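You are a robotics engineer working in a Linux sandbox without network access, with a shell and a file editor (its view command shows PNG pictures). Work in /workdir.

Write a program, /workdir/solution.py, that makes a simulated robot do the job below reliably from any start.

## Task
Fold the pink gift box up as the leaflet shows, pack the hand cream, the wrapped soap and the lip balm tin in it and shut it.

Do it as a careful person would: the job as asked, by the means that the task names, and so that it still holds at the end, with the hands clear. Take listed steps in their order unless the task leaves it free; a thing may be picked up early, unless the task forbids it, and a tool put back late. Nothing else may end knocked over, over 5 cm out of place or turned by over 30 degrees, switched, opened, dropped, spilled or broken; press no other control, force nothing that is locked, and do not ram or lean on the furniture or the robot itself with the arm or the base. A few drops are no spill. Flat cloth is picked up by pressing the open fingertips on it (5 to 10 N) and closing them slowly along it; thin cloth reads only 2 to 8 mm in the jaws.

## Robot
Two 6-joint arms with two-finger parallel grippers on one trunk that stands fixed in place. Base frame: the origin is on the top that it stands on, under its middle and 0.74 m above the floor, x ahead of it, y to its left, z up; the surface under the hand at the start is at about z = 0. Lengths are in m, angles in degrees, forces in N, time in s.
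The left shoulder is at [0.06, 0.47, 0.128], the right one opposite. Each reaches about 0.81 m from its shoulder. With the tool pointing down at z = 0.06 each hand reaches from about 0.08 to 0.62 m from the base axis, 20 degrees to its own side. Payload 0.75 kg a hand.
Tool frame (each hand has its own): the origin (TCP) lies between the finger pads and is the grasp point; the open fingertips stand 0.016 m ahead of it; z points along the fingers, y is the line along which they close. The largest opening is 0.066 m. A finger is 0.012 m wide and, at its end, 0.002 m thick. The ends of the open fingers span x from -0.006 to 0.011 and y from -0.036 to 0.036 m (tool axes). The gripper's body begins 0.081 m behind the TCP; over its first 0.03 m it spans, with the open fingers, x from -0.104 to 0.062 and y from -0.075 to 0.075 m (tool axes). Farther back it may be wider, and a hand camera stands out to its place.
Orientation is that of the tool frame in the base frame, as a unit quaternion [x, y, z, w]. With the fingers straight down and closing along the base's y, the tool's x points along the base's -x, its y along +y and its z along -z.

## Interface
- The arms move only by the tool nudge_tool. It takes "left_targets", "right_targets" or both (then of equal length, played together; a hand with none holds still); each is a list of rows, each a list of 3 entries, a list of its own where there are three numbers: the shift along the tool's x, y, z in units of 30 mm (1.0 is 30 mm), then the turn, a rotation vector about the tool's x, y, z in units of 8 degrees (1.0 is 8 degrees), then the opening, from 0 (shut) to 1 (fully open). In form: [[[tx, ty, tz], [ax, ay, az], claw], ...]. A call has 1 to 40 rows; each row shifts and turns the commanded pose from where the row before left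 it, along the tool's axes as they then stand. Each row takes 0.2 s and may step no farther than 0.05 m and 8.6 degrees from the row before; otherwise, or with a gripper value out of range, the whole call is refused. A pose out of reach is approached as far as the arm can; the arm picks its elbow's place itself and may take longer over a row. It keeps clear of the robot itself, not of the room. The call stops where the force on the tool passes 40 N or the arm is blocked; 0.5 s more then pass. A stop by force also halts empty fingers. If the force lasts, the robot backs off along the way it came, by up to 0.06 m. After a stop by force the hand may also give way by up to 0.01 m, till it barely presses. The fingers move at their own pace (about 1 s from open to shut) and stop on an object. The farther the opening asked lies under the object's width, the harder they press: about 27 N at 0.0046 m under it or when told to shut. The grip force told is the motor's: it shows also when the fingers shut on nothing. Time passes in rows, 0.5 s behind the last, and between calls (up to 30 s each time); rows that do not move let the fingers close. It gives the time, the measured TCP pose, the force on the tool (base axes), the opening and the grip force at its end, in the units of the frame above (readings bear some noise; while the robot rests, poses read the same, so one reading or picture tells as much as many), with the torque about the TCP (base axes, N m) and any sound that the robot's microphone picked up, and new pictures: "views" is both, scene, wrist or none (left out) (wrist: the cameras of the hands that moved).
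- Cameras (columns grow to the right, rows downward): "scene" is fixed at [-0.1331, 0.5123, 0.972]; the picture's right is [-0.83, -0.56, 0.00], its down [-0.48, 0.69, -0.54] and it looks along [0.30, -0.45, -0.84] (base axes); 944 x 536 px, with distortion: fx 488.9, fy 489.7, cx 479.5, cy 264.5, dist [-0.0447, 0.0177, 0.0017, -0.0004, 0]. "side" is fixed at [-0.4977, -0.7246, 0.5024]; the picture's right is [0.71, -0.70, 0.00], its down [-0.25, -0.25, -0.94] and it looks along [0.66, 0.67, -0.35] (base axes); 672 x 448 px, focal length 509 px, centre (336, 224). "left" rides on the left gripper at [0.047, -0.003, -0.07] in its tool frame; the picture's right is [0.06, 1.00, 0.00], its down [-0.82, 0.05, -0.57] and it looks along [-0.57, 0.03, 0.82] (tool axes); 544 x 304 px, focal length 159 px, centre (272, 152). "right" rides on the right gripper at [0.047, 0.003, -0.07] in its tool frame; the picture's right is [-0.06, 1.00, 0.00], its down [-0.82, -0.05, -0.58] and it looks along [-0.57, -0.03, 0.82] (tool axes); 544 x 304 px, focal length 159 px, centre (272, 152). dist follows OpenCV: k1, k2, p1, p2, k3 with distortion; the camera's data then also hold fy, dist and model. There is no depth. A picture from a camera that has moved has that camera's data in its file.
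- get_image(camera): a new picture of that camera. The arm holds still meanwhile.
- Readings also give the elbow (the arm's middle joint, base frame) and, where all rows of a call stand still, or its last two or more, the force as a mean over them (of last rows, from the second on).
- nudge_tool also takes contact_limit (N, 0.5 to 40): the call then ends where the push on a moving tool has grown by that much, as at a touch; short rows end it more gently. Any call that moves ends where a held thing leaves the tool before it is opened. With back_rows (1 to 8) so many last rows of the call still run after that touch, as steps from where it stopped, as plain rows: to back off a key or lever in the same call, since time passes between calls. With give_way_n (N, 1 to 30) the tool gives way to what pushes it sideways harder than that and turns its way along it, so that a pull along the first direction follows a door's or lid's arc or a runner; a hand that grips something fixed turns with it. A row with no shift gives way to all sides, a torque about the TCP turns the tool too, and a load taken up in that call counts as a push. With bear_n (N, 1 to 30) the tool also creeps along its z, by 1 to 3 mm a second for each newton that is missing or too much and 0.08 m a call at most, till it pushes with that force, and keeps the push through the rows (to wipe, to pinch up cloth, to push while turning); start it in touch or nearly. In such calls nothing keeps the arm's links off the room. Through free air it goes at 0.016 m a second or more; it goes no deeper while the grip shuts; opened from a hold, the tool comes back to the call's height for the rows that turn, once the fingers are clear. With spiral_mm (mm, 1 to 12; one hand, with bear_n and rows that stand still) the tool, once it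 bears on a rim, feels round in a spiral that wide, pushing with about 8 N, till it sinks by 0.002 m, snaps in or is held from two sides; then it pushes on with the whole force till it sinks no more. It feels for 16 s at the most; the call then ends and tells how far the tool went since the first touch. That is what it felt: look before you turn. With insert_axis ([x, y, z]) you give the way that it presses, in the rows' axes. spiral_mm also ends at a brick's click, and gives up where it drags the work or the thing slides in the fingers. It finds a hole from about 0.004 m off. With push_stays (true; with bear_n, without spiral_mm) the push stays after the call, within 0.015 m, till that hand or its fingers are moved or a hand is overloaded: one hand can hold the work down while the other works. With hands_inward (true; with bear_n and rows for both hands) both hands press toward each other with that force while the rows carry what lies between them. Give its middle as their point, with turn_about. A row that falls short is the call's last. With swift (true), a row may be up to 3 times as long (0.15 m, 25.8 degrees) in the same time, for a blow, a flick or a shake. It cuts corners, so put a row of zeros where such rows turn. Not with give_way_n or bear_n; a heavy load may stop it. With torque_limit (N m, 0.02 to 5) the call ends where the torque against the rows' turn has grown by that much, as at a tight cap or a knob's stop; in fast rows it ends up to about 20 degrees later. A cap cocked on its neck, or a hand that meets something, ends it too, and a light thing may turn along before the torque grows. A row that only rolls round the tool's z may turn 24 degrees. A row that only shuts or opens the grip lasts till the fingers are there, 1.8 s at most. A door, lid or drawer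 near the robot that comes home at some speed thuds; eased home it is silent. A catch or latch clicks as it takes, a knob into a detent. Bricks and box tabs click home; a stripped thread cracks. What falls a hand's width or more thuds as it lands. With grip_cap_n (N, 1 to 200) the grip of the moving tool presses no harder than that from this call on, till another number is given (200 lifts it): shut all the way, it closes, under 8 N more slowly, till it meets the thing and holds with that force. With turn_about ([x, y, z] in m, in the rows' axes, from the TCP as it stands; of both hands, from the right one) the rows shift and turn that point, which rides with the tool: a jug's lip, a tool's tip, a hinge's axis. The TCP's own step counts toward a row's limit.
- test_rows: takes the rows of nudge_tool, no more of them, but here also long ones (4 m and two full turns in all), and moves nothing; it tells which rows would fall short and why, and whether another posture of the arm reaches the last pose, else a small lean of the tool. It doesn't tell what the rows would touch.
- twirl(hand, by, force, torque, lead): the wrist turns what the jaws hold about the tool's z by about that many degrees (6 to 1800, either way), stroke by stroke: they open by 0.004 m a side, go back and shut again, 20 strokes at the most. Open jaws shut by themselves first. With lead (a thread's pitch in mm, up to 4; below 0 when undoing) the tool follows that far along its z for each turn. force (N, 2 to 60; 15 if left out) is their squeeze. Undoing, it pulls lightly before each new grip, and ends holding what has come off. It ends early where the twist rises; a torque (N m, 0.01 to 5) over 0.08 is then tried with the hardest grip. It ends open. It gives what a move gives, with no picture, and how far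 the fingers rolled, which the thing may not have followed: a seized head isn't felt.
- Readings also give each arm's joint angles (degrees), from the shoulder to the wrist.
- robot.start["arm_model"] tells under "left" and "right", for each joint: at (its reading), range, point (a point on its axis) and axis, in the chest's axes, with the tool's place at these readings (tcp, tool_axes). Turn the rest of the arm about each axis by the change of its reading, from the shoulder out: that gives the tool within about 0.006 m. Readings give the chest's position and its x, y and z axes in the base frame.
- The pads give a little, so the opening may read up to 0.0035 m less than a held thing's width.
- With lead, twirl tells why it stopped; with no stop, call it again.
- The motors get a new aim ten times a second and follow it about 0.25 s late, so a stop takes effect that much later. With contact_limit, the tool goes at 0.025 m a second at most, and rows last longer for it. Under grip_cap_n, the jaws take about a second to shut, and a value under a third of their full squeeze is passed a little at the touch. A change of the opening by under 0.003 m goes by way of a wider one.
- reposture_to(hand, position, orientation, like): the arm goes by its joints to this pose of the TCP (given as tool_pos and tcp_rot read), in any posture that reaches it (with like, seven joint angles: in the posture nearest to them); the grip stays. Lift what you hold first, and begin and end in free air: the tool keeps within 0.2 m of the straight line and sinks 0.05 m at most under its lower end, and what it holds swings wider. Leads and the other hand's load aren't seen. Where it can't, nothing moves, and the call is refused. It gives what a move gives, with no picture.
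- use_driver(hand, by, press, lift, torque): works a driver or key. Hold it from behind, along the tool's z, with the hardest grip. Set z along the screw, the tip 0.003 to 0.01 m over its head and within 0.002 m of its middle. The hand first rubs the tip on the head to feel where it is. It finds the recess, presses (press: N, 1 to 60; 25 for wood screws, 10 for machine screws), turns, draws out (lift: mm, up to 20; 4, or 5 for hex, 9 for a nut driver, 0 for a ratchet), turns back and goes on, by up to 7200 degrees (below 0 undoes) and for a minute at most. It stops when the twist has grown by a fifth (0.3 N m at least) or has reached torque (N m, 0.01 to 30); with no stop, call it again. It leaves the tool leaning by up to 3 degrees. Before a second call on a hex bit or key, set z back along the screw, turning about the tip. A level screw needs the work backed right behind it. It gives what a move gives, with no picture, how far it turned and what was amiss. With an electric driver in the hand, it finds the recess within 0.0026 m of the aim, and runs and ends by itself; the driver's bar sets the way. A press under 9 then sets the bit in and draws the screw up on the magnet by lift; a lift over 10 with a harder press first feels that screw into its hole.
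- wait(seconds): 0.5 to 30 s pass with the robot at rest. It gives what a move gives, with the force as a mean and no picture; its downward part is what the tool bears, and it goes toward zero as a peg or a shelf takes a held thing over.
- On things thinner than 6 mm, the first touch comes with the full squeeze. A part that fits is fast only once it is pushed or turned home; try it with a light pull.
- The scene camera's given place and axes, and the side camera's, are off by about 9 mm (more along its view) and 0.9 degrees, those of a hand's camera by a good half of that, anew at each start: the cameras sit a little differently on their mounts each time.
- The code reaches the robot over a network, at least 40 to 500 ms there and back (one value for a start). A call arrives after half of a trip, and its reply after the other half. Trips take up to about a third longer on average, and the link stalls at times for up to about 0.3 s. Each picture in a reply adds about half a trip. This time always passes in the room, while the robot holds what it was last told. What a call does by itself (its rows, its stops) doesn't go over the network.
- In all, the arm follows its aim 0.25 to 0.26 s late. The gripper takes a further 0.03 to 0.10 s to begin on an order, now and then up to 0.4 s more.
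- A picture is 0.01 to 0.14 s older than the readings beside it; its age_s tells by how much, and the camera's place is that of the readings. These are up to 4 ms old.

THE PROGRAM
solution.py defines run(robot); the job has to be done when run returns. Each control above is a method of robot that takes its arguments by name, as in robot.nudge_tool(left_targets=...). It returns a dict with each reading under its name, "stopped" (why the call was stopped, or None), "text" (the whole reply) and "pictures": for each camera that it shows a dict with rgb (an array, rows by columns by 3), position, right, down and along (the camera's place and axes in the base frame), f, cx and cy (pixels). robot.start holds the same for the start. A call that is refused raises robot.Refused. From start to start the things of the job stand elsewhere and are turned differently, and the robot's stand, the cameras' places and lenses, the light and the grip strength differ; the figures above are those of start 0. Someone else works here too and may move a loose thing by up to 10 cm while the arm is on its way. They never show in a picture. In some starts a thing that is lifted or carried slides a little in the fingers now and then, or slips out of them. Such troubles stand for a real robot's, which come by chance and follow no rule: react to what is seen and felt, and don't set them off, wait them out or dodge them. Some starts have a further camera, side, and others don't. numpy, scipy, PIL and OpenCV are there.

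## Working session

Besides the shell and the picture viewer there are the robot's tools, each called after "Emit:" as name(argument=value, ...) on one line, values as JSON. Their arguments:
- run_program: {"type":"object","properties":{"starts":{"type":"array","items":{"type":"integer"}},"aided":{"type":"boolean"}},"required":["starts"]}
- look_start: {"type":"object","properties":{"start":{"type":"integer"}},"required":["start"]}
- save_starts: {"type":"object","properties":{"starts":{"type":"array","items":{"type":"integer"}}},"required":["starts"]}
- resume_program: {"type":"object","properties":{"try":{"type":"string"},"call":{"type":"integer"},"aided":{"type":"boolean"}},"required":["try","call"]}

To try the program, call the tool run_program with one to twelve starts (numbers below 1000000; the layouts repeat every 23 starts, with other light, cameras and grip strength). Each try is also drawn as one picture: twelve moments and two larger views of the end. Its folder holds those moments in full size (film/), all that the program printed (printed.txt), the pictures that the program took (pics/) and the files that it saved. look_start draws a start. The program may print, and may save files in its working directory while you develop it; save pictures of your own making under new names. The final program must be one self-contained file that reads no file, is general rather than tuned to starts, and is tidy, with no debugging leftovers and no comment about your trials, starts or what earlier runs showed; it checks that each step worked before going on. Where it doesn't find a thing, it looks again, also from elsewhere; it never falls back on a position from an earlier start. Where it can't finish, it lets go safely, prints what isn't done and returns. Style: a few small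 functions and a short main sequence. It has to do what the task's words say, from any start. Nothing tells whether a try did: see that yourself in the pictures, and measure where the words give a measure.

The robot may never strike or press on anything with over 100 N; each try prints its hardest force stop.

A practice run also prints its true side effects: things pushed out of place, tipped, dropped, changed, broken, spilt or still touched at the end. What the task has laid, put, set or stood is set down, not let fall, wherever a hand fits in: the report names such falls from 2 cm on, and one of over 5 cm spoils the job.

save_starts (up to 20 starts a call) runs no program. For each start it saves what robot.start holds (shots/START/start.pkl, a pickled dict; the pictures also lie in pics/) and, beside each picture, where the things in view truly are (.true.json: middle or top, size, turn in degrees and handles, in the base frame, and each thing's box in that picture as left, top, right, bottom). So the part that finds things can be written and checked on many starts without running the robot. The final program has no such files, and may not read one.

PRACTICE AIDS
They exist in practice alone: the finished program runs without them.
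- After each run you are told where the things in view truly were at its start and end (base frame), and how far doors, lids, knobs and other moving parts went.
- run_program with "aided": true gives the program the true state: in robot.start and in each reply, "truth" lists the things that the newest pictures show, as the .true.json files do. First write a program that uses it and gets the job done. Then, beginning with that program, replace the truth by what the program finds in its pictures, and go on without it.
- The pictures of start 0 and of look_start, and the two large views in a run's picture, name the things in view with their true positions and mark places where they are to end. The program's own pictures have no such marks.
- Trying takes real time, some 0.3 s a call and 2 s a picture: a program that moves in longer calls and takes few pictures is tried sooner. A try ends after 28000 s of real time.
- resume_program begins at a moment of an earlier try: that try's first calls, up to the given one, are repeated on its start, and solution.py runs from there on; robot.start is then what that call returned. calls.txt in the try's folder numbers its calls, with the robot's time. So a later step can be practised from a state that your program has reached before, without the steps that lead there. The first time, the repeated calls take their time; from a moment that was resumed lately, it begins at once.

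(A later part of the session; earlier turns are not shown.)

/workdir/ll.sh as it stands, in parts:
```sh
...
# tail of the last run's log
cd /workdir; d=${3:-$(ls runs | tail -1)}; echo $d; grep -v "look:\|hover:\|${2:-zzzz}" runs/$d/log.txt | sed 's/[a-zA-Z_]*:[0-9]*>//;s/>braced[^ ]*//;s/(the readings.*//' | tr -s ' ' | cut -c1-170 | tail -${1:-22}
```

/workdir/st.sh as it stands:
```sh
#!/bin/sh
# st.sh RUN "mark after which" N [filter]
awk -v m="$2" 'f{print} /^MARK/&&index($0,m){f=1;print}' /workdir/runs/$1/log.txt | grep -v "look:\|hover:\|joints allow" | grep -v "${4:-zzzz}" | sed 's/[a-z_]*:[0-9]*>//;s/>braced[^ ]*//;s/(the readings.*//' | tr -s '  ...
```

Emit:
run_program(starts=[1,2,6,10,12,14,15,17], aided=true)

```text
start 1: the program ran to its end; ended at 828 s after 302 calls; force stops 0; side effects: none; picture: runs/068_start1/film.png
truly, at the start (base frame, m): pink gift box middle [0.185, -0.102, 0.002], turned 170.0 degrees; hand cream middle [0.218, 0.258, 0.019], turned -99.0 degrees; pink gift box inside top [0.185, -0.104, 0.003], turned 170.0 degrees; wrapped soap middle [0.146, 0.27, 0.019], turned -99.0 degrees; lip balm tin middle [0.071, 0.282, 0.019], turned -99.0 degrees; pink gift box left lid wing middle [0.243, -0.338, 0.002], turned to 0.0 degrees (shut 90.0, open 0.0); pink gift box left back ear middle [0.272, -0.231, 0.002], turned to 0.0 degrees (shut 90.0, open 0.0); pink gift box lid flap middle [0.131, -0.42, 0.002], turned to 0.0 degrees (shut 90.0, open 0.0); pink gift box lid middle [0.149, -0.319, 0.002], turned to 0.0 degrees (shut 90.0, open 0.0); gift goods board middle [0.144, 0.27, 0.005], turned -99.0 degrees; pink gift box back wall middle [0.167, -0.213, 0.002], turned to -0.0 degrees (shut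 90.0, open 0.0); pink gift box left side middle [0.291, -0.12, 0.002], turned to -0.0 degrees (shut 90.0, open 0.0); pink gift box right lid wing middle [0.053, -0.306, 0.002], turned to 0.0 degrees (shut 90.0, open 0.0); pink gift box inner wall middle [0.214, 0.065, 0.002], turned to -0.0 degrees (shut 90.0, open 0.0)
truly, at the end (base frame, m): pink gift box middle [0.184, -0.006, 0.002], turned -180.0 degrees; hand cream middle [0.185, -0.045, 0.013], turned 0.0 degrees; pink gift box inside top [0.184, -0.008, 0.003], turned -180.0 degrees; wrapped soap middle [0.213, 0.019, 0.013], turned 0.0 degrees; lip balm tin middle [0.142, 0.013, 0.013], turned -9.0 degrees; gift goods board middle [0.144, 0.27, 0.005], turned -99.0 degrees; pink gift box left back ear middle [0.238, -0.089, 0.027], turned to 90.2 degrees (shut 90.0, open 0.0); pink gift box left front ear middle [0.237, 0.077, 0.027], turned to 89.6 degrees (shut 90.0, open 0.0); pink gift box back wall middle [0.185, -0.094, 0.027], turned to 87.6 degrees (shut 90.0, open 0.0); pink gift box wall top middle [0.184, 0.078, 0.053], turned to 79.9 degrees (shut 90.0, open 0.0); pink gift box front wall middle [0.184, 0.081, 0.027], turned to 89.5 degrees (shut 90.0, open 0.0); pink gift box inner wall middle [0.184, 0.074, 0.029], turned to 99.2 degrees (shut 90.0, open 0.0); pink gift box lid flap middle [0.184, 0.069, 0.031], turned to 87.2 degrees (shut 90.0, open 0.0); pink gift box right back ear middle [0.131, -0.089, 0.027], turned to 89.6 degrees (shut 90.0, open 0.0); gift box leaflet middle [0.481, -0.028, 0.133], turned -98.0 degrees; pink gift box right front ear middle [0.132, 0.077, 0.027], turned to 89.6 degrees (shut 90.0, open 0.0)
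truly, parts that move: pink gift box left lid wing turns from 90 (shut) to 0 (open) degrees: 0 at the start, 0 to 165.1 on the way, 98.1 at the end; pink gift box left back ear turns from 90 (shut) to 0 (open) degrees: 0 at the start, -39.9 to 154.1 on the way, 90.2 at the end; pink gift box lid flap turns from 90 (shut) to 0 (open) degrees: 0 at the start, 0 to 134.9 on the way, 87.2 at the end; pink gift box lid turns from 90 (shut) to 0 (open) degrees: 0 at the start, -2.9 to 92.6 on the way, 92.5 at the end; pink gift box back wall turns from 90 (shut) to 0 (open) degrees: -0 at the start, -0.9 to 90.5 on the way, 87.6 at the end; pink gift box left side turns from 90 (shut) to 0 (open) degrees: -0 at the start, -0 to 149.6 on the way, 89.6 at the end; pink gift box right lid wing turns from 90 (shut) to 0 (open) degrees: 0 at the start, 0 to 162.9 on the way, 97.2 at the end; pink gift box inner wall turns from 90 (shut) to 0 (open) degrees: -0 at the start, -0.2 to 110.6 on the way, 99.2 at the end

start 2: the program ran to its end; ended at 837 s after 302 calls; force stops 0; side effects: none; picture: runs/068_start2/film.png
truly, at the start (base frame, m): pink gift box middle [0.166, -0.035, 0.002], turned -179.0 degrees; hand cream middle [0.228, 0.295, 0.019], turned -75.0 degrees; pink gift box inside top [0.166, -0.036, 0.003], turned -179.0 degrees; wrapped soap middle [0.158, 0.275, 0.019], turned -75.0 degrees; lip balm tin middle [0.085, 0.255, 0.019], turned -75.0 degrees; pink gift box lid flap middle [0.173, -0.356, 0.002], turned to 0.0 degrees (shut 90.0, open 0.0); pink gift box left lid wing middle [0.268, -0.255, 0.002], turned to 0.0 degrees (shut 90.0, open 0.0); gift goods board middle [0.156, 0.275, 0.005], turned -75.0 degrees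; pink gift box lid middle [0.171, -0.254, 0.002], turned to 0.0 degrees (shut 90.0, open 0.0); pink gift box inner wall middle [0.162, 0.135, 0.002], turned to -0.0 degrees (shut 90.0, open 0.0); pink gift box left front ear middle [0.27, 0.08, 0.002], turned to -0.0 degrees (shut 90.0, open 0.0); pink gift box wall top middle [0.163, 0.107, 0.002], turned to -0.0 degrees (shut 90.0, open 0.0); pink gift box left back ear middle [0.275, -0.144, 0.002], turned to 0.0 degrees (shut 90.0, open 0.0); pink gift box front wall middle [0.163, 0.078, 0.002], turned to -0.0 degrees (shut 90.0, open 0.0); gift box leaflet middle [0.447, 0.015, 0.133], turned -96.0 degrees; pink gift box right lid wing middle [0.074, -0.259, 0.002], turned to 0.0 degrees (shut 90.0, open 0.0)
truly, at the end (base frame, m): pink gift box middle [0.182, -0.006, 0.002], turned 179.0 degrees; hand cream middle [0.178, -0.047, 0.013], turned -1.0 degrees; pink gift box inside top [0.182, -0.007, 0.003], turned 179.0 degrees; wrapped soap middle [0.209, 0.017, 0.013], turned 0.0 degrees; lip balm tin middle [0.14, 0.012, 0.013], turned 15.0 degrees; gift goods board middle [0.156, 0.275, 0.005], turned -75.0 degrees; pink gift box left back ear middle [0.234, -0.09, 0.027], turned to 89.4 degrees (shut 90.0, open 0.0); pink gift box left front ear middle [0.236, 0.077, 0.027], turned to 89.6 degrees (shut 90.0, open 0.0); pink gift box wall top middle [0.184, 0.078, 0.053], turned to 79.5 degrees (shut 90.0, open 0.0); pink gift box back wall middle [0.18, -0.093, 0.027], turned to 87.5 degrees (shut 90.0, open 0.0); pink gift box front wall middle [0.184, 0.081, 0.027], turned to 89.5 degrees (shut 90.0, open 0.0); pink gift box inner wall middle [0.183, 0.074, 0.029], turned to 99.6 degrees (shut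 90.0, open 0.0); pink gift box lid flap middle [0.183, 0.069, 0.034], turned to 87.9 degrees (shut 90.0, open 0.0); pink gift box right back ear middle [0.128, -0.088, 0.027], turned to 89.7 degrees (shut 90.0, open 0.0); gift box leaflet middle [0.448, 0.015, 0.133], turned -96.0 degrees; pink gift box right front ear middle [0.132, 0.079, 0.027], turned to 89.6 degrees (shut 90.0, open 0.0)
truly, parts that move: pink gift box lid flap turns from 90 (shut) to 0 (open) degrees: 0 at the start, 0 to 143.8 on the way, 87.9 at the end; pink gift box left lid wing turns from 90 (shut) to 0 (open) degrees: 0 at the start, 0 to 168.6 on the way, 100.4 at the end; pink gift box lid turns from 90 (shut) to 0 (open) degrees: 0 at the start, -1.7 to 93.1 on the way, 91.7 at the end; pink gift box inner wall turns from 90 (shut) to 0 (open) degrees: -0 at the start, -0.3 to 110 on the way, 99.6 at the end; pink gift box left front ear turns from 90 (shut) to 0 (open) degrees: -0 at the start, -31.1 to 150.8 on the way, 89.6 at the end; pink gift box wall top turns from 90 (shut) to 0 (open) degrees: -0 at the start, -0.6 to 96.5 on the way, 79.5 at the end; pink gift box left back ear turns from 90 (shut) to 0 (open) degrees: 0 at the start, -31.1 to 152 on the way, 89.4 at the end; pink gift box front wall turns from 90 (shut) to 0 (open) degrees: -0 at the start, -0.1 to 90.1 on the way, 89.5 at the end

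start 6: the program ran to its end; ended at 802 s after 302 calls; force stops 0; side effects: none; picture: runs/068_start6/film.png
truly, at the start (base frame, m): pink gift box middle [0.18, -0.044, 0.002], turned -178.0 degrees; hand cream middle [0.237, 0.259, 0.019], turned -102.0 degrees; pink gift box inside top [0.18, -0.046, 0.003], turned -178.0 degrees; wrapped soap middle [0.165, 0.274, 0.019], turned -102.0 degrees; lip balm tin middle [0.091, 0.289, 0.019], turned -102.0 degrees; pink gift box left side middle [0.287, -0.039, 0.002], turned to -0.0 degrees (shut 90.0, open 0.0); gift box leaflet middle [0.465, 0.039, 0.133], turned -102.0 degrees; pink gift box left front ear middle [0.282, 0.073, 0.002], turned to -0.0 degrees (shut 90.0, open 0.0); pink gift box front wall middle [0.175, 0.068, 0.002], turned to -0.0 degrees (shut 90.0, open 0.0); pink gift box wall top middle [0.174, 0.097, 0.002], turned to -0.0 degrees (shut 90.0, open 0.0); pink gift box left back ear middle [0.291, -0.151, 0.002], turned to 0.0 degrees (shut 90.0, open 0.0); pink gift box inner wall middle [0.172, 0.125, 0.002], turned to -0.0 degrees (shut 90.0, open 0.0); pink gift box back wall middle [0.185, -0.156, 0.002], turned to -0.0 degrees (shut 90.0, open 0.0); pink gift box right side middle [0.073, -0.049, 0.002], turned to -0.0 degrees (shut 90.0, open 0.0); pink gift box right front ear middle [0.068, 0.064, 0.002], turned to -0.0 degrees (shut 90.0, open 0.0); pink gift box left lid wing middle [0.286, -0.262, 0.002], turned to 0.0 degrees (shut 90.0, open 0.0)
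truly, at the end (base frame, m): pink gift box middle [0.183, -0.005, 0.002], turned 180.0 degrees; hand cream middle [0.183, -0.046, 0.013], turned -1.0 degrees; pink gift box inside top [0.183, -0.007, 0.003], turned 180.0 degrees; wrapped soap middle [0.224, 0.015, 0.013], turned 0.0 degrees; lip balm tin middle [0.163, 0.012, 0.013], turned -8.0 degrees; gift goods board middle [0.164, 0.274, 0.005], turned -102.0 degrees; pink gift box left back ear middle [0.236, -0.089, 0.027], turned to 89.7 degrees (shut 90.0, open 0.0); pink gift box left front ear middle [0.235, 0.078, 0.027], turned to 89.6 degrees (shut 90.0, open 0.0); pink gift box wall top middle [0.183, 0.078, 0.053], turned to 90.9 degrees (shut 90.0, open 0.0); pink gift box back wall middle [0.182, -0.093, 0.027], turned to 87.7 degrees (shut 90.0, open 0.0); pink gift box front wall middle [0.183, 0.082, 0.027], turned to 89.4 degrees (shut 90.0, open 0.0); pink gift box inner wall middle [0.183, 0.074, 0.027], turned to 88.3 degrees (shut 90.0, open 0.0); pink gift box lid flap middle [0.183, 0.07, 0.028], turned to 86.1 degrees (shut 90.0, open 0.0); gift box leaflet middle [0.473, 0.039, 0.133], turned -100.0 degrees; pink gift box right back ear middle [0.129, -0.089, 0.027], turned to 89.5 degrees (shut 90.0, open 0.0); pink gift box right front ear middle [0.131, 0.078, 0.027], turned to 89.6 degrees (shut 90.0, open 0.0)
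truly, parts that move: pink gift box left side turns from 90 (shut) to 0 (open) degrees: -0 at the start, -0 to 148.7 on the way, 89.6 at the end; pink gift box left front ear turns from 90 (shut) to 0 (open) degrees: -0 at the start, -36 to 154.3 on the way, 89.6 at the end; pink gift box front wall turns from 90 (shut) to 0 (open) degrees: -0 at the start, -0.1 to 90.5 on the way, 89.4 at the end; pink gift box wall top turns from 90 (shut) to 0 (open) degrees: -0 at the start, -0.5 to 96.4 on the way, 90.9 at the end; pink gift box left back ear turns from 90 (shut) to 0 (open) degrees: 0 at the start, -36 to 154.3 on the way, 89.7 at the end; pink gift box inner wall turns from 90 (shut) to 0 (open) degrees: -0 at the start, -0.2 to 110.1 on the way, 88.3 at the end; pink gift box back wall turns from 90 (shut) to 0 (open) degrees: -0 at the start, -0.4 to 90.5 on the way, 87.7 at the end; pink gift box right side turns from 90 (shut) to 0 (open) degrees: -0 at the start, -0 to 159.3 on the way, 90 at the end

start 10: the program ran to its end; ended at 816 s after 312 calls; force stops 0; side effects: none; picture: runs/068_start10/film.png
truly, at the start (base frame, m): pink gift box middle [0.172, -0.056, 0.002], turned 168.0 degrees; hand cream middle [0.217, 0.3, 0.019], turned -79.0 degrees; pink gift box inside top [0.172, -0.058, 0.003], turned 168.0 degrees; wrapped soap middle [0.145, 0.286, 0.019], turned -79.0 degrees; lip balm tin middle [0.07, 0.272, 0.019], turned -79.0 degrees; pink gift box left lid wing middle [0.223, -0.294, 0.002], turned to 0.0 degrees (shut 90.0, open 0.0); gift goods board middle [0.143, 0.286, 0.005], turned -79.0 degrees; pink gift box lid flap middle [0.108, -0.372, 0.002], turned to 0.0 degrees (shut 90.0, open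 0.0); pink gift box left back ear middle [0.255, -0.187, 0.002], turned to 0.0 degrees (shut 90.0, open 0.0); pink gift box lid middle [0.128, -0.271, 0.002], turned to 0.0 degrees (shut 90.0, open 0.0); pink gift box inner wall middle [0.206, 0.11, 0.002], turned to -0.0 degrees (shut 90.0, open 0.0); gift box leaflet middle [0.474, -0.083, 0.133], turned -76.0 degrees; pink gift box wall top middle [0.2, 0.082, 0.002], turned to -0.0 degrees (shut 90.0, open 0.0); pink gift box front wall middle [0.195, 0.054, 0.002], turned to -0.0 degrees (shut 90.0, open 0.0); pink gift box left front ear middle [0.3, 0.033, 0.002], turned to -0.0 degrees (shut 90.0, open 0.0); pink gift box back wall middle [0.15, -0.166, 0.002], turned to -0.0 degrees (shut 90.0, open 0.0)
truly, at the end (base frame, m): pink gift box middle [0.177, -0.005, 0.002], turned 179.0 degrees; hand cream middle [0.178, -0.045, 0.013], turned 0.0 degrees; pink gift box inside top [0.177, -0.007, 0.003], turned 179.0 degrees; wrapped soap middle [0.206, 0.018, 0.013], turned 0.0 degrees; lip balm tin middle [0.134, 0.012, 0.013], turned 11.0 degrees; gift goods board middle [0.143, 0.286, 0.005], turned -79.0 degrees; pink gift box left back ear middle [0.229, -0.089, 0.027], turned to 89.4 degrees (shut 90.0, open 0.0); gift box leaflet middle [0.474, -0.083, 0.133], turned -76.0 degrees; pink gift box left front ear middle [0.23, 0.078, 0.027], turned to 89.6 degrees (shut 90.0, open 0.0); pink gift box wall top middle [0.178, 0.078, 0.053], turned to 79.1 degrees (shut 90.0, open 0.0); pink gift box back wall middle [0.176, -0.093, 0.027], turned to 87.5 degrees (shut 90.0, open 0.0); pink gift box front wall middle [0.178, 0.082, 0.027], turned to 89.6 degrees (shut 90.0, open 0.0); pink gift box inner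 wall middle [0.178, 0.074, 0.029], turned to 100.0 degrees (shut 90.0, open 0.0); pink gift box lid flap middle [0.178, 0.07, 0.034], turned to 87.9 degrees (shut 90.0, open 0.0); pink gift box right back ear middle [0.123, -0.088, 0.027], turned to 89.5 degrees (shut 90.0, open 0.0); pink gift box right front ear middle [0.125, 0.079, 0.027], turned to 89.6 degrees (shut 90.0, open 0.0)
truly, parts that move: pink gift box left lid wing turns from 90 (shut) to 0 (open) degrees: 0 at the start, 0 to 162.5 on the way, 96.8 at the end; pink gift box lid flap turns from 90 (shut) to 0 (open) degrees: 0 at the start, 0 to 142.1 on the way, 87.9 at the end; pink gift box left back ear turns from 90 (shut) to 0 (open) degrees: 0 at the start, -32.2 to 153.2 on the way, 89.4 at the end; pink gift box lid turns from 90 (shut) to 0 (open) degrees: 0 at the start, -2.7 to 93 on the way, 91.7 at the end; pink gift box inner wall turns from 90 (shut) to 0 (open) degrees: -0 at the start, -0.8 to 110.3 on the way, 100 at the end; pink gift box wall top turns from 90 (shut) to 0 (open) degrees: -0 at the start, -1.2 to 96.3 on the way, 79.1 at the end; pink gift box front wall turns from 90 (shut) to 0 (open) degrees: -0 at the start, -0.1 to 90.4 on the way, 89.6 at the end; pink gift box left front ear turns from 90 (shut) to 0 (open) degrees: -0 at the start, -32.3 to 154.1 on the way, 89.6 at the end

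start 12: the program ran to its end; ended at 1144 s after 375 calls; force stops 0; side effects: none; picture: runs/068_start12/film.png
truly, at the start (base frame, m): pink gift box middle [0.192, 0.053, 0.002], turned -29.0 degrees; hand cream middle [0.092, -0.276, 0.019], turned 79.0 degrees; pink gift box inside top [0.193, 0.055, 0.003], turned -29.0 degrees; wrapped soap middle [0.164, -0.29, 0.019], turned 79.0 degrees; lip balm tin middle [0.239, -0.304, 0.019], turned 79.0 degrees; pink gift box lid flap middle [0.347, 0.335, 0.002], turned to 0.0 degrees (shut 90.0, open 0.0); pink gift box lid middle [0.298, 0.245, 0.002], turned to -0.0 degrees (shut 90.0, open 0.0); gift goods board middle [0.166, -0.29, 0.005], turned 79.0 degrees; pink gift box left lid wing middle [0.215, 0.295, 0.002], turned to 0.0 degrees (shut 90.0, open 0.0); pink gift box right lid wing middle [0.384, 0.202, 0.002], turned to 0.0 degrees (shut 90.0, open 0.0); pink gift box back wall middle [0.246, 0.152, 0.002], turned to -0.0 degrees (shut 90.0, open 0.0); pink gift box left back ear middle [0.152, 0.203, 0.002], turned to 0.0 degrees (shut 90.0, open 0.0); pink gift box right front ear middle [0.232, -0.097, 0.002], turned to -0.0 degrees (shut 90.0, open 0.0); pink gift box right back ear middle [0.34, 0.1, 0.002], turned to 0.0 degrees (shut 90.0, open 0.0)
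truly, at the end (base frame, m): pink gift box middle [0.177, 0.002, 0.002], turned 0.0 degrees; hand cream middle [0.176, 0.04, 0.013], turned 0.0 degrees; pink gift box inside top [0.177, 0.004, 0.003], turned 0.0 degrees; wrapped soap middle [0.207, -0.024, 0.013], turned -1.0 degrees; lip balm tin middle [0.142, -0.018, 0.013], turned -11.0 degrees; gift goods board middle [0.166, -0.29, 0.005], turned 79.0 degrees; pink gift box right back ear middle [0.23, 0.086, 0.027], turned to 89.7 degrees (shut 90.0, open 0.0); pink gift box right front ear middle [0.229, -0.081, 0.027], turned to 89.6 degrees (shut 90.0, open 0.0); pink gift box wall top middle [0.176, -0.081, 0.053], turned to 80.0 degrees (shut 90.0, open 0.0); pink gift box back wall middle [0.177, 0.09, 0.027], turned to 87.5 degrees (shut 90.0, open 0.0); pink gift box front wall middle [0.176, -0.084, 0.027], turned to 89.5 degrees (shut 90.0, open 0.0); pink gift box lid flap middle [0.176, -0.073, 0.035], turned to 88.2 degrees (shut 90.0, open 0.0); pink gift box inner wall middle [0.176, -0.077, 0.029], turned to 99.1 degrees (shut 90.0, open 0.0); pink gift box left back ear middle [0.124, 0.086, 0.027], turned to 89.9 degrees (shut 90.0, open 0.0); pink gift box left front ear middle [0.124, -0.081, 0.027], turned to 89.6 degrees (shut 90.0, open 0.0); pink gift box right lid wing middle [0.25, 0.006, 0.035], turned to 100.2 degrees (shut 90.0, open 0.0)
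truly, parts that move: pink gift box lid flap turns from 90 (shut) to 0 (open) degrees: 0 at the start, 0 to 141.9 on the way, 88.2 at the end; pink gift box lid turns from 90 (shut) to 0 (open) degrees: -0 at the start, -1.3 to 94.5 on the way, 91.3 at the end; pink gift box left lid wing turns from 90 (shut) to 0 (open) degrees: 0 at the start, 0 to 163.8 on the way, 97.7 at the end; pink gift box right lid wing turns from 90 (shut) to 0 (open) degrees: 0 at the start, 0 to 168.4 on the way, 100.2 at the end; pink gift box back wall turns from 90 (shut) to 0 (open) degrees: -0 at the start, -0.1 to 90.5 on the way, 87.5 at the end; pink gift box left back ear turns from 90 (shut) to 0 (open) degrees: 0 at the start, -70.3 to 153.5 on the way, 89.9 at the end; pink gift box right front ear turns from 90 (shut) to 0 (open) degrees: -0 at the start, -46.6 to 153.2 on the way, 89.6 at the end; pink gift box right back ear turns from 90 (shut) to 0 (open) degrees: 0 at the start, -46.5 to 154.2 on the way, 89.7 at the end
Trying to fold up the far side: the right side doesn't stand up
Trying to shut the box: the lid doesn't stay down

start 14: the program ran to its end; ended at 1003 s after 371 calls; force stops 0; side effects: none; picture: runs/068_start14/film.png
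truly, at the start (base frame, m): pink gift box middle [0.198, -0.108, 0.002], turned -147.0 degrees; hand cream middle [0.211, 0.255, 0.019], turned -102.0 degrees; pink gift box inside top [0.199, -0.109, 0.003], turned -147.0 degrees; wrapped soap middle [0.14, 0.27, 0.019], turned -102.0 degrees; lip balm tin middle [0.065, 0.287, 0.019], turned -102.0 degrees; pink gift box lid flap middle [0.375, -0.376, 0.002], turned to 0.0 degrees (shut 90.0, open 0.0); pink gift box lid middle [0.319, -0.291, 0.002], turned to 0.0 degrees (shut 90.0, open 0.0); pink gift box right lid wing middle [0.24, -0.347, 0.002], turned to 0.0 degrees (shut 90.0, open 0.0); pink gift box left lid wing middle [0.401, -0.24, 0.002], turned to 0.0 degrees (shut 90.0, open 0.0); gift goods board middle [0.138, 0.271, 0.005], turned -102.0 degrees; pink gift box back wall middle [0.26, -0.201, 0.002], turned to -0.0 degrees (shut 90.0, open 0.0); pink gift box right back ear middle [0.17, -0.26, 0.002], turned to 0.0 degrees (shut 90.0, open 0.0); pink gift box left back ear middle [0.349, -0.142, 0.002], turned to 0.0 degrees (shut 90.0, open 0.0); knurled nut middle [0.375, -0.33, -0.22], turned -90.0 degrees
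truly, at the end (base frame, m): pink gift box middle [0.188, -0.001, 0.002], turned -179.0 degrees; hand cream middle [0.187, -0.043, 0.013], turned 1.0 degrees; pink gift box inside top [0.188, -0.002, 0.003], turned -179.0 degrees; wrapped soap middle [0.217, 0.025, 0.013], turned 1.0 degrees; lip balm tin middle [0.151, 0.018, 0.013], turned -12.0 degrees; gift goods board middle [0.138, 0.271, 0.005], turned -102.0 degrees; pink gift box left back ear middle [0.241, -0.084, 0.027], turned to 89.4 degrees (shut 90.0, open 0.0); pink gift box left front ear middle [0.239, 0.083, 0.027], turned to 89.6 degrees (shut 90.0, open 0.0); pink gift box wall top middle [0.187, 0.083, 0.053], turned to 84.1 degrees (shut 90.0, open 0.0); pink gift box back wall middle [0.188, -0.088, 0.027], turned to 87.5 degrees (shut 90.0, open 0.0); pink gift box front wall middle [0.187, 0.086, 0.027], turned to 89.5 degrees (shut 90.0, open 0.0); pink gift box lid flap middle [0.187, 0.074, 0.035], turned to 88.4 degrees (shut 90.0, open 0.0); pink gift box inner wall middle [0.187, 0.079, 0.028], turned to 95.1 degrees (shut 90.0, open 0.0); pink gift box right back ear middle [0.135, -0.085, 0.027], turned to 89.4 degrees (shut 90.0, open 0.0); pink gift box right front ear middle [0.135, 0.082, 0.027], turned to 89.6 degrees (shut 90.0, open 0.0); gift box leaflet middle [0.516, -0.031, 0.133], turned -85.0 degrees
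truly, parts that move: pink gift box lid flap turns from 90 (shut) to 0 (open) degrees: 0 at the start, 0 to 143.2 on the way, 88.4 at the end; pink gift box lid turns from 90 (shut) to 0 (open) degrees: 0 at the start, -1.3 to 94.5 on the way, 91.1 at the end; pink gift box right lid wing turns from 90 (shut) to 0 (open) degrees: 0 at the start, 0 to 169.6 on the way, 100.9 at the end; pink gift box left lid wing turns from 90 (shut) to 0 (open) degrees: 0 at the start, 0 to 170.5 on the way, 101.4 at the end; pink gift box back wall turns from 90 (shut) to 0 (open) degrees: -0 at the start, -0.5 to 90.5 on the way, 87.5 at the end; pink gift box right back ear turns from 90 (shut) to 0 (open) degrees: 0 at the start, -73.6 to 152.8 on the way, 89.4 at the end; pink gift box left back ear turns from 90 (shut) to 0 (open) degrees: 0 at the start, -47.1 to 152.3 on the way, 89.4 at the end; pink gift box left front ear turns from 90 (shut) to 0 (open) degrees: -0 at the start, -47.1 to 152.8 on the way, 89.6 at the end
Trying to fold up the far side: the left side doesn't stand up
Trying to shut the box: the lid doesn't stay down

start 15: the program ran to its end; ended at 817 s after 304 calls; force stops 0; side effects: none; picture: runs/068_start15/film.png
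truly, at the start (base frame, m): pink gift box middle [0.195, -0.005, 0.002], turned 179.0 degrees; hand cream middle [0.201, 0.315, 0.019], turned -70.0 degrees; pink gift box inside top [0.195, -0.007, 0.003], turned 179.0 degrees; wrapped soap middle [0.133, 0.29, 0.019], turned -70.0 degrees; lip balm tin middle [0.061, 0.265, 0.019], turned -70.0 degrees; pink gift box lid flap middle [0.186, -0.326, 0.002], turned to 0.0 degrees (shut 90.0, open 0.0); pink gift box left lid wing middle [0.286, -0.23, 0.002], turned to 0.0 degrees (shut 90.0, open 0.0); pink gift box lid middle [0.189, -0.224, 0.002], turned to 0.0 degrees (shut 90.0, open 0.0); gift box leaflet middle [0.477, -0.098, 0.133], turned -92.0 degrees; gift goods board middle [0.131, 0.29, 0.005], turned -70.0 degrees; pink gift box left back ear middle [0.299, -0.119, 0.002], turned to 0.0 degrees (shut 90.0, open 0.0); pink gift box right lid wing middle [0.092, -0.225, 0.002], turned to 0.0 degrees (shut 90.0, open 0.0)
truly, at the end (base frame, m): pink gift box middle [0.183, 0.0, 0.002], turned 179.0 degrees; hand cream middle [0.181, -0.041, 0.013], turned 1.0 degrees; pink gift box inside top [0.183, -0.001, 0.003], turned 179.0 degrees; wrapped soap middle [0.211, 0.024, 0.013], turned 0.0 degrees; lip balm tin middle [0.141, 0.019, 0.013], turned 19.0 degrees; gift goods board middle [0.13, 0.29, 0.005], turned -70.0 degrees; gift box leaflet middle [0.477, -0.098, 0.133], turned -92.0 degrees; pink gift box left front ear middle [0.236, 0.083, 0.027], turned to 89.6 degrees (shut 90.0, open 0.0); pink gift box left back ear middle [0.235, -0.084, 0.027], turned to 89.7 degrees (shut 90.0, open 0.0); pink gift box wall top middle [0.184, 0.084, 0.053], turned to 84.6 degrees (shut 90.0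, open 0.0); pink gift box front wall middle [0.184, 0.087, 0.027], turned to 89.5 degrees (shut 90.0, open 0.0); pink gift box back wall middle [0.181, -0.087, 0.027], turned to 87.7 degrees (shut 90.0, open 0.0); pink gift box inner wall middle [0.184, 0.08, 0.028], turned to 94.5 degrees (shut 90.0, open 0.0); pink gift box lid flap middle [0.184, 0.075, 0.029], turned to 86.5 degrees (shut 90.0, open 0.0); pink gift box right front ear middle [0.132, 0.084, 0.027], turned to 89.6 degrees (shut 90.0, open 0.0); pink gift box right back ear middle [0.129, -0.082, 0.027], turned to 89.5 degrees (shut 90.0, open 0.0)
truly, parts that move: pink gift box lid flap turns from 90 (shut) to 0 (open) degrees: 0 at the start, 0 to 135.5 on the way, 86.5 at the end; pink gift box left lid wing turns from 90 (shut) to 0 (open) degrees: 0 at the start, 0 to 168.1 on the way, 99.9 at the end; pink gift box lid turns from 90 (shut) to 0 (open) degrees: 0 at the start, -1.2 to 93.3 on the way, 93.3 at the end; pink gift box left back ear turns from 90 (shut) to 0 (open) degrees: 0 at the start, -41.9 to 154.7 on the way, 89.7 at the end; pink gift box right lid wing turns from 90 (shut) to 0 (open) degrees: 0 at the start, 0 to 168.1 on the way, 99.8 at the end; pink gift box front wall turns from 90 (shut) to 0 (open) degrees: -0 at the start, -0.1 to 90.5 on the way, 89.5 at the end; pink gift box wall top turns from 90 (shut) to 0 (open) degrees: -0 at the start, -0 to 96.1 on the way, 84.6 at the end; pink gift box right front ear turns from 90 (shut) to 0 (open) degrees: -0 at the start, -73.6 to 152.8 on the way, 89.6 at the end

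start 17: the program ran to its end; ended at 1103 s after 438 calls; force stops 6, the hardest at 43 N; side effects: none; picture: runs/068_start17/film.png
truly, at the start (base frame, m): pink gift box middle [0.218, -0.023, 0.002], turned -155.0 degrees; hand cream middle [0.241, 0.297, 0.019], turned -90.0 degrees; pink gift box inside top [0.219, -0.024, 0.003], turned -155.0 degrees; wrapped soap middle [0.168, 0.297, 0.019], turned -90.0 degrees; lip balm tin middle [0.092, 0.297, 0.019], turned -90.0 degrees; pink gift box left side middle [0.315, 0.023, 0.002], turned to -0.0 degrees (shut 90.0, open 0.0); pink gift box left front ear middle [0.267, 0.125, 0.002], turned to -0.0 degrees (shut 90.0, open 0.0); pink gift box front wall middle [0.17, 0.079, 0.002], turned to -0.0 degrees (shut 90.0, open 0.0); pink gift box left back ear middle [0.362, -0.079, 0.002], turned to 0.0 degrees (shut 90.0, open 0.0); pink gift box back wall middle [0.266, -0.124, 0.002], turned to -0.0 degrees (shut 90.0, open 0.0); pink gift box wall top middle [0.158, 0.105, 0.002], turned to -0.0 degrees (shut 90.0, open 0.0); gift box leaflet middle [0.517, -0.016, 0.133], turned -83.0 degrees; pink gift box inner wall middle [0.146, 0.131, 0.002], turned to -0.0 degrees (shut 90.0, open 0.0); pink gift box right side middle [0.121, -0.068, 0.002], turned to -0.0 degrees (shut 90.0, open 0.0); pink gift box right front ear middle [0.073, 0.034, 0.002], turned to -0.0 degrees (shut 90.0, open 0.0); gift goods board middle [0.166, 0.297, 0.005], turned -90.0 degrees
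truly, at the end (base frame, m): pink gift box middle [0.187, 0.076, 0.002], turned 177.0 degrees; hand cream middle [0.185, 0.033, 0.013], turned -6.0 degrees; pink gift box inside top [0.187, 0.074, 0.003], turned 177.0 degrees; wrapped soap middle [0.218, 0.067, 0.013], turned -6.0 degrees; lip balm tin middle [0.149, 0.079, 0.013], turned -3.0 degrees; pink gift box lid middle [0.182, -0.019, 0.121], turned to 53.1 degrees (shut 90.0, open 0.0); pink gift box lid flap middle [0.184, 0.023, 0.196], turned to 83.7 degrees (shut 90.0, open 0.0); pink gift box wall top middle [0.192, 0.159, 0.052], turned to 93.5 degrees (shut 90.0, open 0.0); pink gift box right lid wing middle [0.109, 0.005, 0.119], turned to 97.9 degrees (shut 90.0, open 0.0); pink gift box left lid wing middle [0.256, -0.004, 0.119], turned to 100.4 degrees (shut 90.0, open 0.0); pink gift box inner wall middle [0.192, 0.156, 0.027], turned to 85.7 degrees (shut 90.0, open 0.0); pink gift box front wall middle [0.192, 0.163, 0.027], turned to 89.5 degrees (shut 90.0, open 0.0); pink gift box right front ear middle [0.14, 0.162, 0.026], turned to 89.6 degrees (shut 90.0, open 0.0); pink gift box left front ear middle [0.243, 0.157, 0.026], turned to 89.6 degrees (shut 90.0, open 0.0); pink gift box right side middle [0.107, 0.08, 0.027], turned to 91.5 degrees (shut 90.0, open 0.0); pink gift box back wall middle [0.182, -0.026, 0.022], turned to 52.6 degrees (shut 90.0, open 0.0)
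truly, parts that move: pink gift box left side turns from 90 (shut) to 0 (open) degrees: -0 at the start, -0 to 150.6 on the way, 91.5 at the end; pink gift box left front ear turns from 90 (shut) to 0 (open) degrees: -0 at the start, -43.8 to 152.1 on the way, 89.6 at the end; pink gift box front wall turns from 90 (shut) to 0 (open) degrees: -0 at the start, -0.1 to 90.5 on the way, 89.5 at the end; pink gift box left back ear turns from 90 (shut) to 0 (open) degrees: 0 at the start, -43.8 to 152.7 on the way, 99.2 at the end; pink gift box back wall turns from 90 (shut) to 0 (open) degrees: -0 at the start, -0.5 to 90.5 on the way, 52.6 at the end; pink gift box wall top turns from 90 (shut) to 0 (open) degrees: -0 at the start, -0.6 to 95.8 on the way, 93.5 at the end; pink gift box inner wall turns from 90 (shut) to 0 (open) degrees: -0 at the start, -0.3 to 110.7 on the way, 85.7 at the end; pink gift box right side turns from 90 (shut) to 0 (open) degrees: -0 at the start, -0 to 158 on the way, 91.5 at the end
Trying to shut the box: the lid doesn't stay down
Trying to shut the box: stopped in row 4 (right hand): the force on the tool passed its limit at 41 N (the readings are from after the stop); the commanded pose is now the measured one
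Trying to shut the box: stopped in row 16 (right hand): the force on the tool passed its limit at 40 N (the readings are from after the stop); the commanded pose is now the measured one
Trying to shut the box: stopped in row 4 (right hand): the force on the tool passed its limit at 42 N (the readings are from after the stop); the commanded pose is now the measured one
Trying to shut the box: stopped in row 16 (right hand): the force on the tool passed its limit at 42 N (the readings are from after the stop); the commanded pose is now the measured one
Trying to shut the box: stopped in row 5 (right hand): the force on the tool passed its limit at 43 N (the readings are from after the stop); the commanded pose is now the measured one
```

```bash
cd /workdir; for d in $(ls -d runs/* | tail -8); do echo "== $d"; grep "!!\|GAVE\|   >" $d/log.txt | sed 's/(the readings.*//' | tr -s ' ' | cut -c1-150 | uniq; grep MARK $d/log.txt | tail -1; done
```

```text
== runs/068_start1
 > 123 heard: click, click
MARK take the hands away call 302 t 828.2 real 1256
== runs/068_start10
 > 133 heard: click, click
MARK take the hands away call 312 t 815.5 real 1239
== runs/068_start12
!! Trying to fold up the far side: the right side doesn't stand up
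 > 169 heard: click, click
!! Trying to shut the box: the lid doesn't stay down
MARK take the hands away call 375 t 1143.8 real 1556
== runs/068_start14
!! Trying to fold up the far side: the left side doesn't stand up
 > 159 heard: click, click
!! Trying to shut the box: the lid doesn't stay down
MARK take the hands away call 371 t 1003.2 real 1443
== runs/068_start15
 > 123 heard: click, click
MARK take the hands away call 304 t 817.2 real 1232
== runs/068_start17
 > 131 heard: click, click
 > 308 stopped (right hand): the force on the tool passed its limit at 40 N 
!! Trying to shut the box: the lid doesn't stay down
 > 334 stopped in row 4 (right hand): the force on the tool passed its limit at 41 N 
!! Trying to shut the box: stopped in row 4 (right hand): the force on the tool passed its limit at 41 N 
 > 357 stopped in row 16 (right hand): the force on the tool passed its limit at 40 N 
!! Trying to shut the box: stopped in row 16 (right hand): the force on the tool passed its limit at 40 N 
 > 383 stopped in row 4 (right hand): the force on the tool passed its limit at 42 N 
!! Trying to shut the box: stopped in row 4 (right hand): the force on the tool passed its limit at 42 N 
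 > 406 stopped in row 16 (right hand): the force on the tool passed its limit at 42 N 
!! Trying to shut the box: stopped in row 16 (right hand): the force on the tool passed its limit at 42 N 
 > 432 stopped in row 5 (right hand): the force on the tool passed its limit at 43 N 
!! Trying to shut the box: stopped in row 5 (right hand): the force on the tool passed its limit at 43 N 
GAVE UP shut the box
MARK pack the lip balm call 299 t 744.7 real 1060
== runs/068_start2
 > 123 heard: click, click
MARK take the hands away call 302 t 837.4 real 1262
== runs/068_start6
 > 123 heard: click, click
MARK take the hands away call 302 t 802.1 real 1156
```

```bash
cd /workdir && cp -r src dev/src_068; for s in 1 12 17; do W=190 ./st.sh 068_start$s "lip balm" 26 "scene\|left  \|right  "; echo; done; ls runs/068_start1/film
```

```text
MARK pack the lip balm call 285 t 736.6 real 1088
 . 286 travel:711 F[ 0 -84 75] e[-1.2 0.6 1.5] w0.0 f[0 0 1] 
 . 287 shut:1176 F[ 0 -84 55] e[0.3 0.8 1.9] w0.0 f[ 0 2 18] 
 . 288 shut:1177 B[ 0 104 186] e[1.6 1.2 0.7] w0.0 f[ 1 3 -1] L=5
 . 289 shut:1177 B[ 0 3 89] e[1.2 0.8 2.6] w0.0 f[0 2 0] BW=90 L=67
 . 290 shut:1178 F[ 0 -71 89] e[-0.8 1.8 1.2] w0.0 f[ 0 -4 -1] F=110 box[185, -6, 2, 180, 0]
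 . 291 shut:1179 F[ 0 -76 60] e[-1.6 1.4 1.3] w0.0 f[ 0 -1 1] B[ 0 -3 73] e[1.1 1.6 1.6] w0.0 f[1 4 1] BW=89 F=102 L=81
 . 292 shut:1180 F[ 0 -106 60] e[-1.5 1. 0.3] w0.0 f[-1 2 -1] F=94
 . 293 shut:1181 B[ 0 -5 55] e[ 2. 3.4 -0. ] w0.0 f[-1 1 10] F=88 L=92
 . 294 shut:1182 
 . 295 shut:1183 B[ 0 4 125] e[0.8 0.3 4.5] w0.0 f[-1 -3 0] 
 . 296 shut:1184 
 look 301 2 err [-4.7 -2.5 0.2] BW 88/88 L 91/92 F 81/87 RS 95/90
MARK shut the box call 301 t 821.8 real 1250
MARK take the hands away call 302 t 828.2 real 1256

MARK pack the lip balm call 331 t 945.0 real 1358
 . 332 travel:711 F[ 0 -84 75] e[ 1.1 -2.5 1.8] w0.0 f[1 0 1] 
 . 333 shut:1176 F[ 0 -84 55] e[ 0.3 -3.4 -0.1] w0.0 f[ 1 -2 11] 
 . 334 shut:1177 B[ 0 104 186] e[-0.6 0.8 -0.5] w0.1 f[-1 2 -1] L=5
 . 335 shut:1177 B[ 0 3 89] e[-0.6 1. 1.6] w0.1 f[0 2 1] BW=90 L=67
 . 336 shut:1178 F[ 0 -71 89] e[ 0.8 -2.8 -0.3] w0.0 f[ 1 -4 0] F=100 box[177, 6, 2, 0, 0] soap[212, -20, 13, -1, 0]
 . 337 shut:1179 F[ 0 -76 60] e[ 0.9 -0.3 2. ] w0.0 f[ 1 -1 1] B[ 0 -3 73] e[-0.4 0.9 0.1] w0.1 f[-1 4 1] F=98 L=80
 . 338 shut:1180 F[ 0 -106 60] e[ 1.4 -0.6 0.8] w0.0 f[ 2 3 -1] F=96
 . 339 shut:1181 B[ 0 -5 55] e[ 0.2 1.2 12.9] w0.1 f[-2 9 28] L=82 tin[142, -16, 12, -11, 0]
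 . 340 shut:1182 F=87 L=94 RW=146 cream[177, 43, 13, 0, 0] soap[207, -22, 12, -1, 0]
 . 341 shut:1183 B[ 0 4 125] e[-0.1 -0.6 1.4] w0.1 f[ 1 -3 0] BW=87 F=92 L=85 RW=102
 . 342 shut:1184 
 look 347 2 err [ 4.5 2.3 -0.5] BW 87/87 L 84/85 LS 94/90 RW 128/102
!! Trying to shut the box: the lid doesn't stay down
 . 348 back_off:815 F[ -1 -92 170] e[ 2. -1.9 0.4] w66.0 f[ 0 -3 0] 
 . 349 back_off:816 F[ -1 -92 170] e[ 1.9 -1.7 0.4] w66.0 f[-1 -2 -1] 
 . 350 anchor:216 
 . 351 back_off:815 B[ -4 298 110] e[-1.3 1.1 0.3] w65.5 f[ 0 -1 0] 
 . 352 back_off:816 B[ -4 305 150] e[-0.3 0.8 0.3] w65.5 f[-1 -1 -2] 
 . 353 anchor:216 
 look 358 2 err [ 4.4 2.2 -0.5] LS 94/90 RW 128/102
 . 359 travel:711 F[ 0 -84 75] e[0.3 0.1 0.7] w0.0 f[1 0 2] 
 . 360 shut:1176 F[ 0 -84 55] e[-0.6 0.5 2.6] w0.0 f[ 0 0 17] 
 . 361 shut:1177 B[-1 51 93] e[-1.8 1.2 -1.3] w15.3 f[-1 3 0] LBE=89 RBE=89
 . 362 shut:1177 B[ 0 3 89] e[-1.9 0.4 -1.4] w0.0 f[0 3 0] RW=101
 . 363 shut:1178 F[ 0 -71 89] e[-0.6 1.1 0.7] w0.0 f[-1 -4 0] 

MARK pack the lip balm call 299 t 744.7 real 1060
 . 300 travel:711 F[ 0 -84 75] e[-0.7 -2.8 2.4] w0.0 f[0 1 1] 
 . 301 shut:1176 F[ 0 -84 55] e[ 0.8 -3.5 1.3] w0.0 f[ 0 -1 16] 
 . 302 shut:1177 B[ 0 104 186] e[ 3.6 -0.3 -0.2] w0.0 f[0 2 0] L=5
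 . 303 shut:1177 B[ 0 3 89] e[ 3.4 -1.3 2.2] w0.0 f[0 2 0] BW=90 L=67
 . 304 shut:1178 F[ 0 -71 89] e[ 0.2 -3.2 0.7] w0.0 f[ 1 -3 0] F=101
 . 305 shut:1179 F[ 0 -76 60] e[-1.2 -3.4 -0.1] w0.0 f[ 0 -2 1] B[ 0 -3 73] e[3.2 0.5 0.1] w0.0 f[0 3 1] BW=89 F=94 L=82
 . 306 shut:1180 F[ 0 -106 60] e[-1. -2.4 -0.2] w0.0 f[-2 3 -1] 
 . 307 shut:1181 B[ 0 -5 55] e[ 3.3 1.1 12.6] w0.0 f[ 1 6 24] L=84 tin[143, 11, 12, 0, 0]
 . 308 shut:1182 F=87 LW=137 L=92 cream[181, -49, 13, -1, 0] soap[212, 17, 13, -2, 0]
 > 308 stopped (right hand): the force on the tool passed its limit at 40 N 
 . 309 shut:1183 B[ 0 4 125] e[ 1.2 -3.4 31.4] w0.0 f[-1 -3 0] F=84 LW=100 L=57 box[182, -10, 2, 179, 0]
 . 310 shut:1184 
 look 315 2 err [1.1 2. 0.7] BW 49/89 L 56/53 RS 94/90
!! Trying to shut the box: the lid doesn't stay down
 . 316 back_off:815 F[ 4 -93 170] e[-1.9 -0.7 -5.2] w65.9 f[ 0 -2 -1] 
 . 317 back_off:816 F[ 4 -93 170] e[-1.9 -0.6 -5.2] w65.9 f[ 1 -2 0] 
 . 318 anchor:216 
 . 319 back_off:815 B[ 1 297 110] e[ 2.9 -4.9 11.2] w66.1 f[-1 -2 0] 
 . 320 back_off:816 B[ 1 305 150] e[ 2.4 -2.5 10.2] w66.1 f[ 0 -1 -2] 
 . 321 anchor:216 
 look 326 2 err [0.6 1.9 0.8] BW 50/89 L 56/53 RS 94/90
 . 327 travel:711 F[ 0 -84 75] e[ 1.4 -0.2 0.6] w0.0 f[-1 0 2] 
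 . 328 shut:1176 F[ 0 -84 55] e[1.5 0.4 2.4] w0.0 f[-1 2 11] 
 . 329 shut:1177 B[ 0 65 186] e[ 0.4 0.8 -2. ] w0.1 f[ 1 3 -1] L=55
 . 330 shut:1177 B[ 0 3 89] e[-1.4 -5.7 30.1] w0.1 f[ 4 12 22] IW=85 LS=92 LW=105 L=60 RS=92 RW=104 WT=94 box[185, 52, 1, 180, 0] cream[184, -1, 13, -2, 0] soap[215, 57, 12, -3, 0] tin[146, 

00_0s.png
01_36s.png
02_76s.png
03_125s.png
04_199s.png
05_292s.png
06_398s.png
07_469s.png
08_550s.png
09_608s.png
10_701s.png
11_828s.png
```

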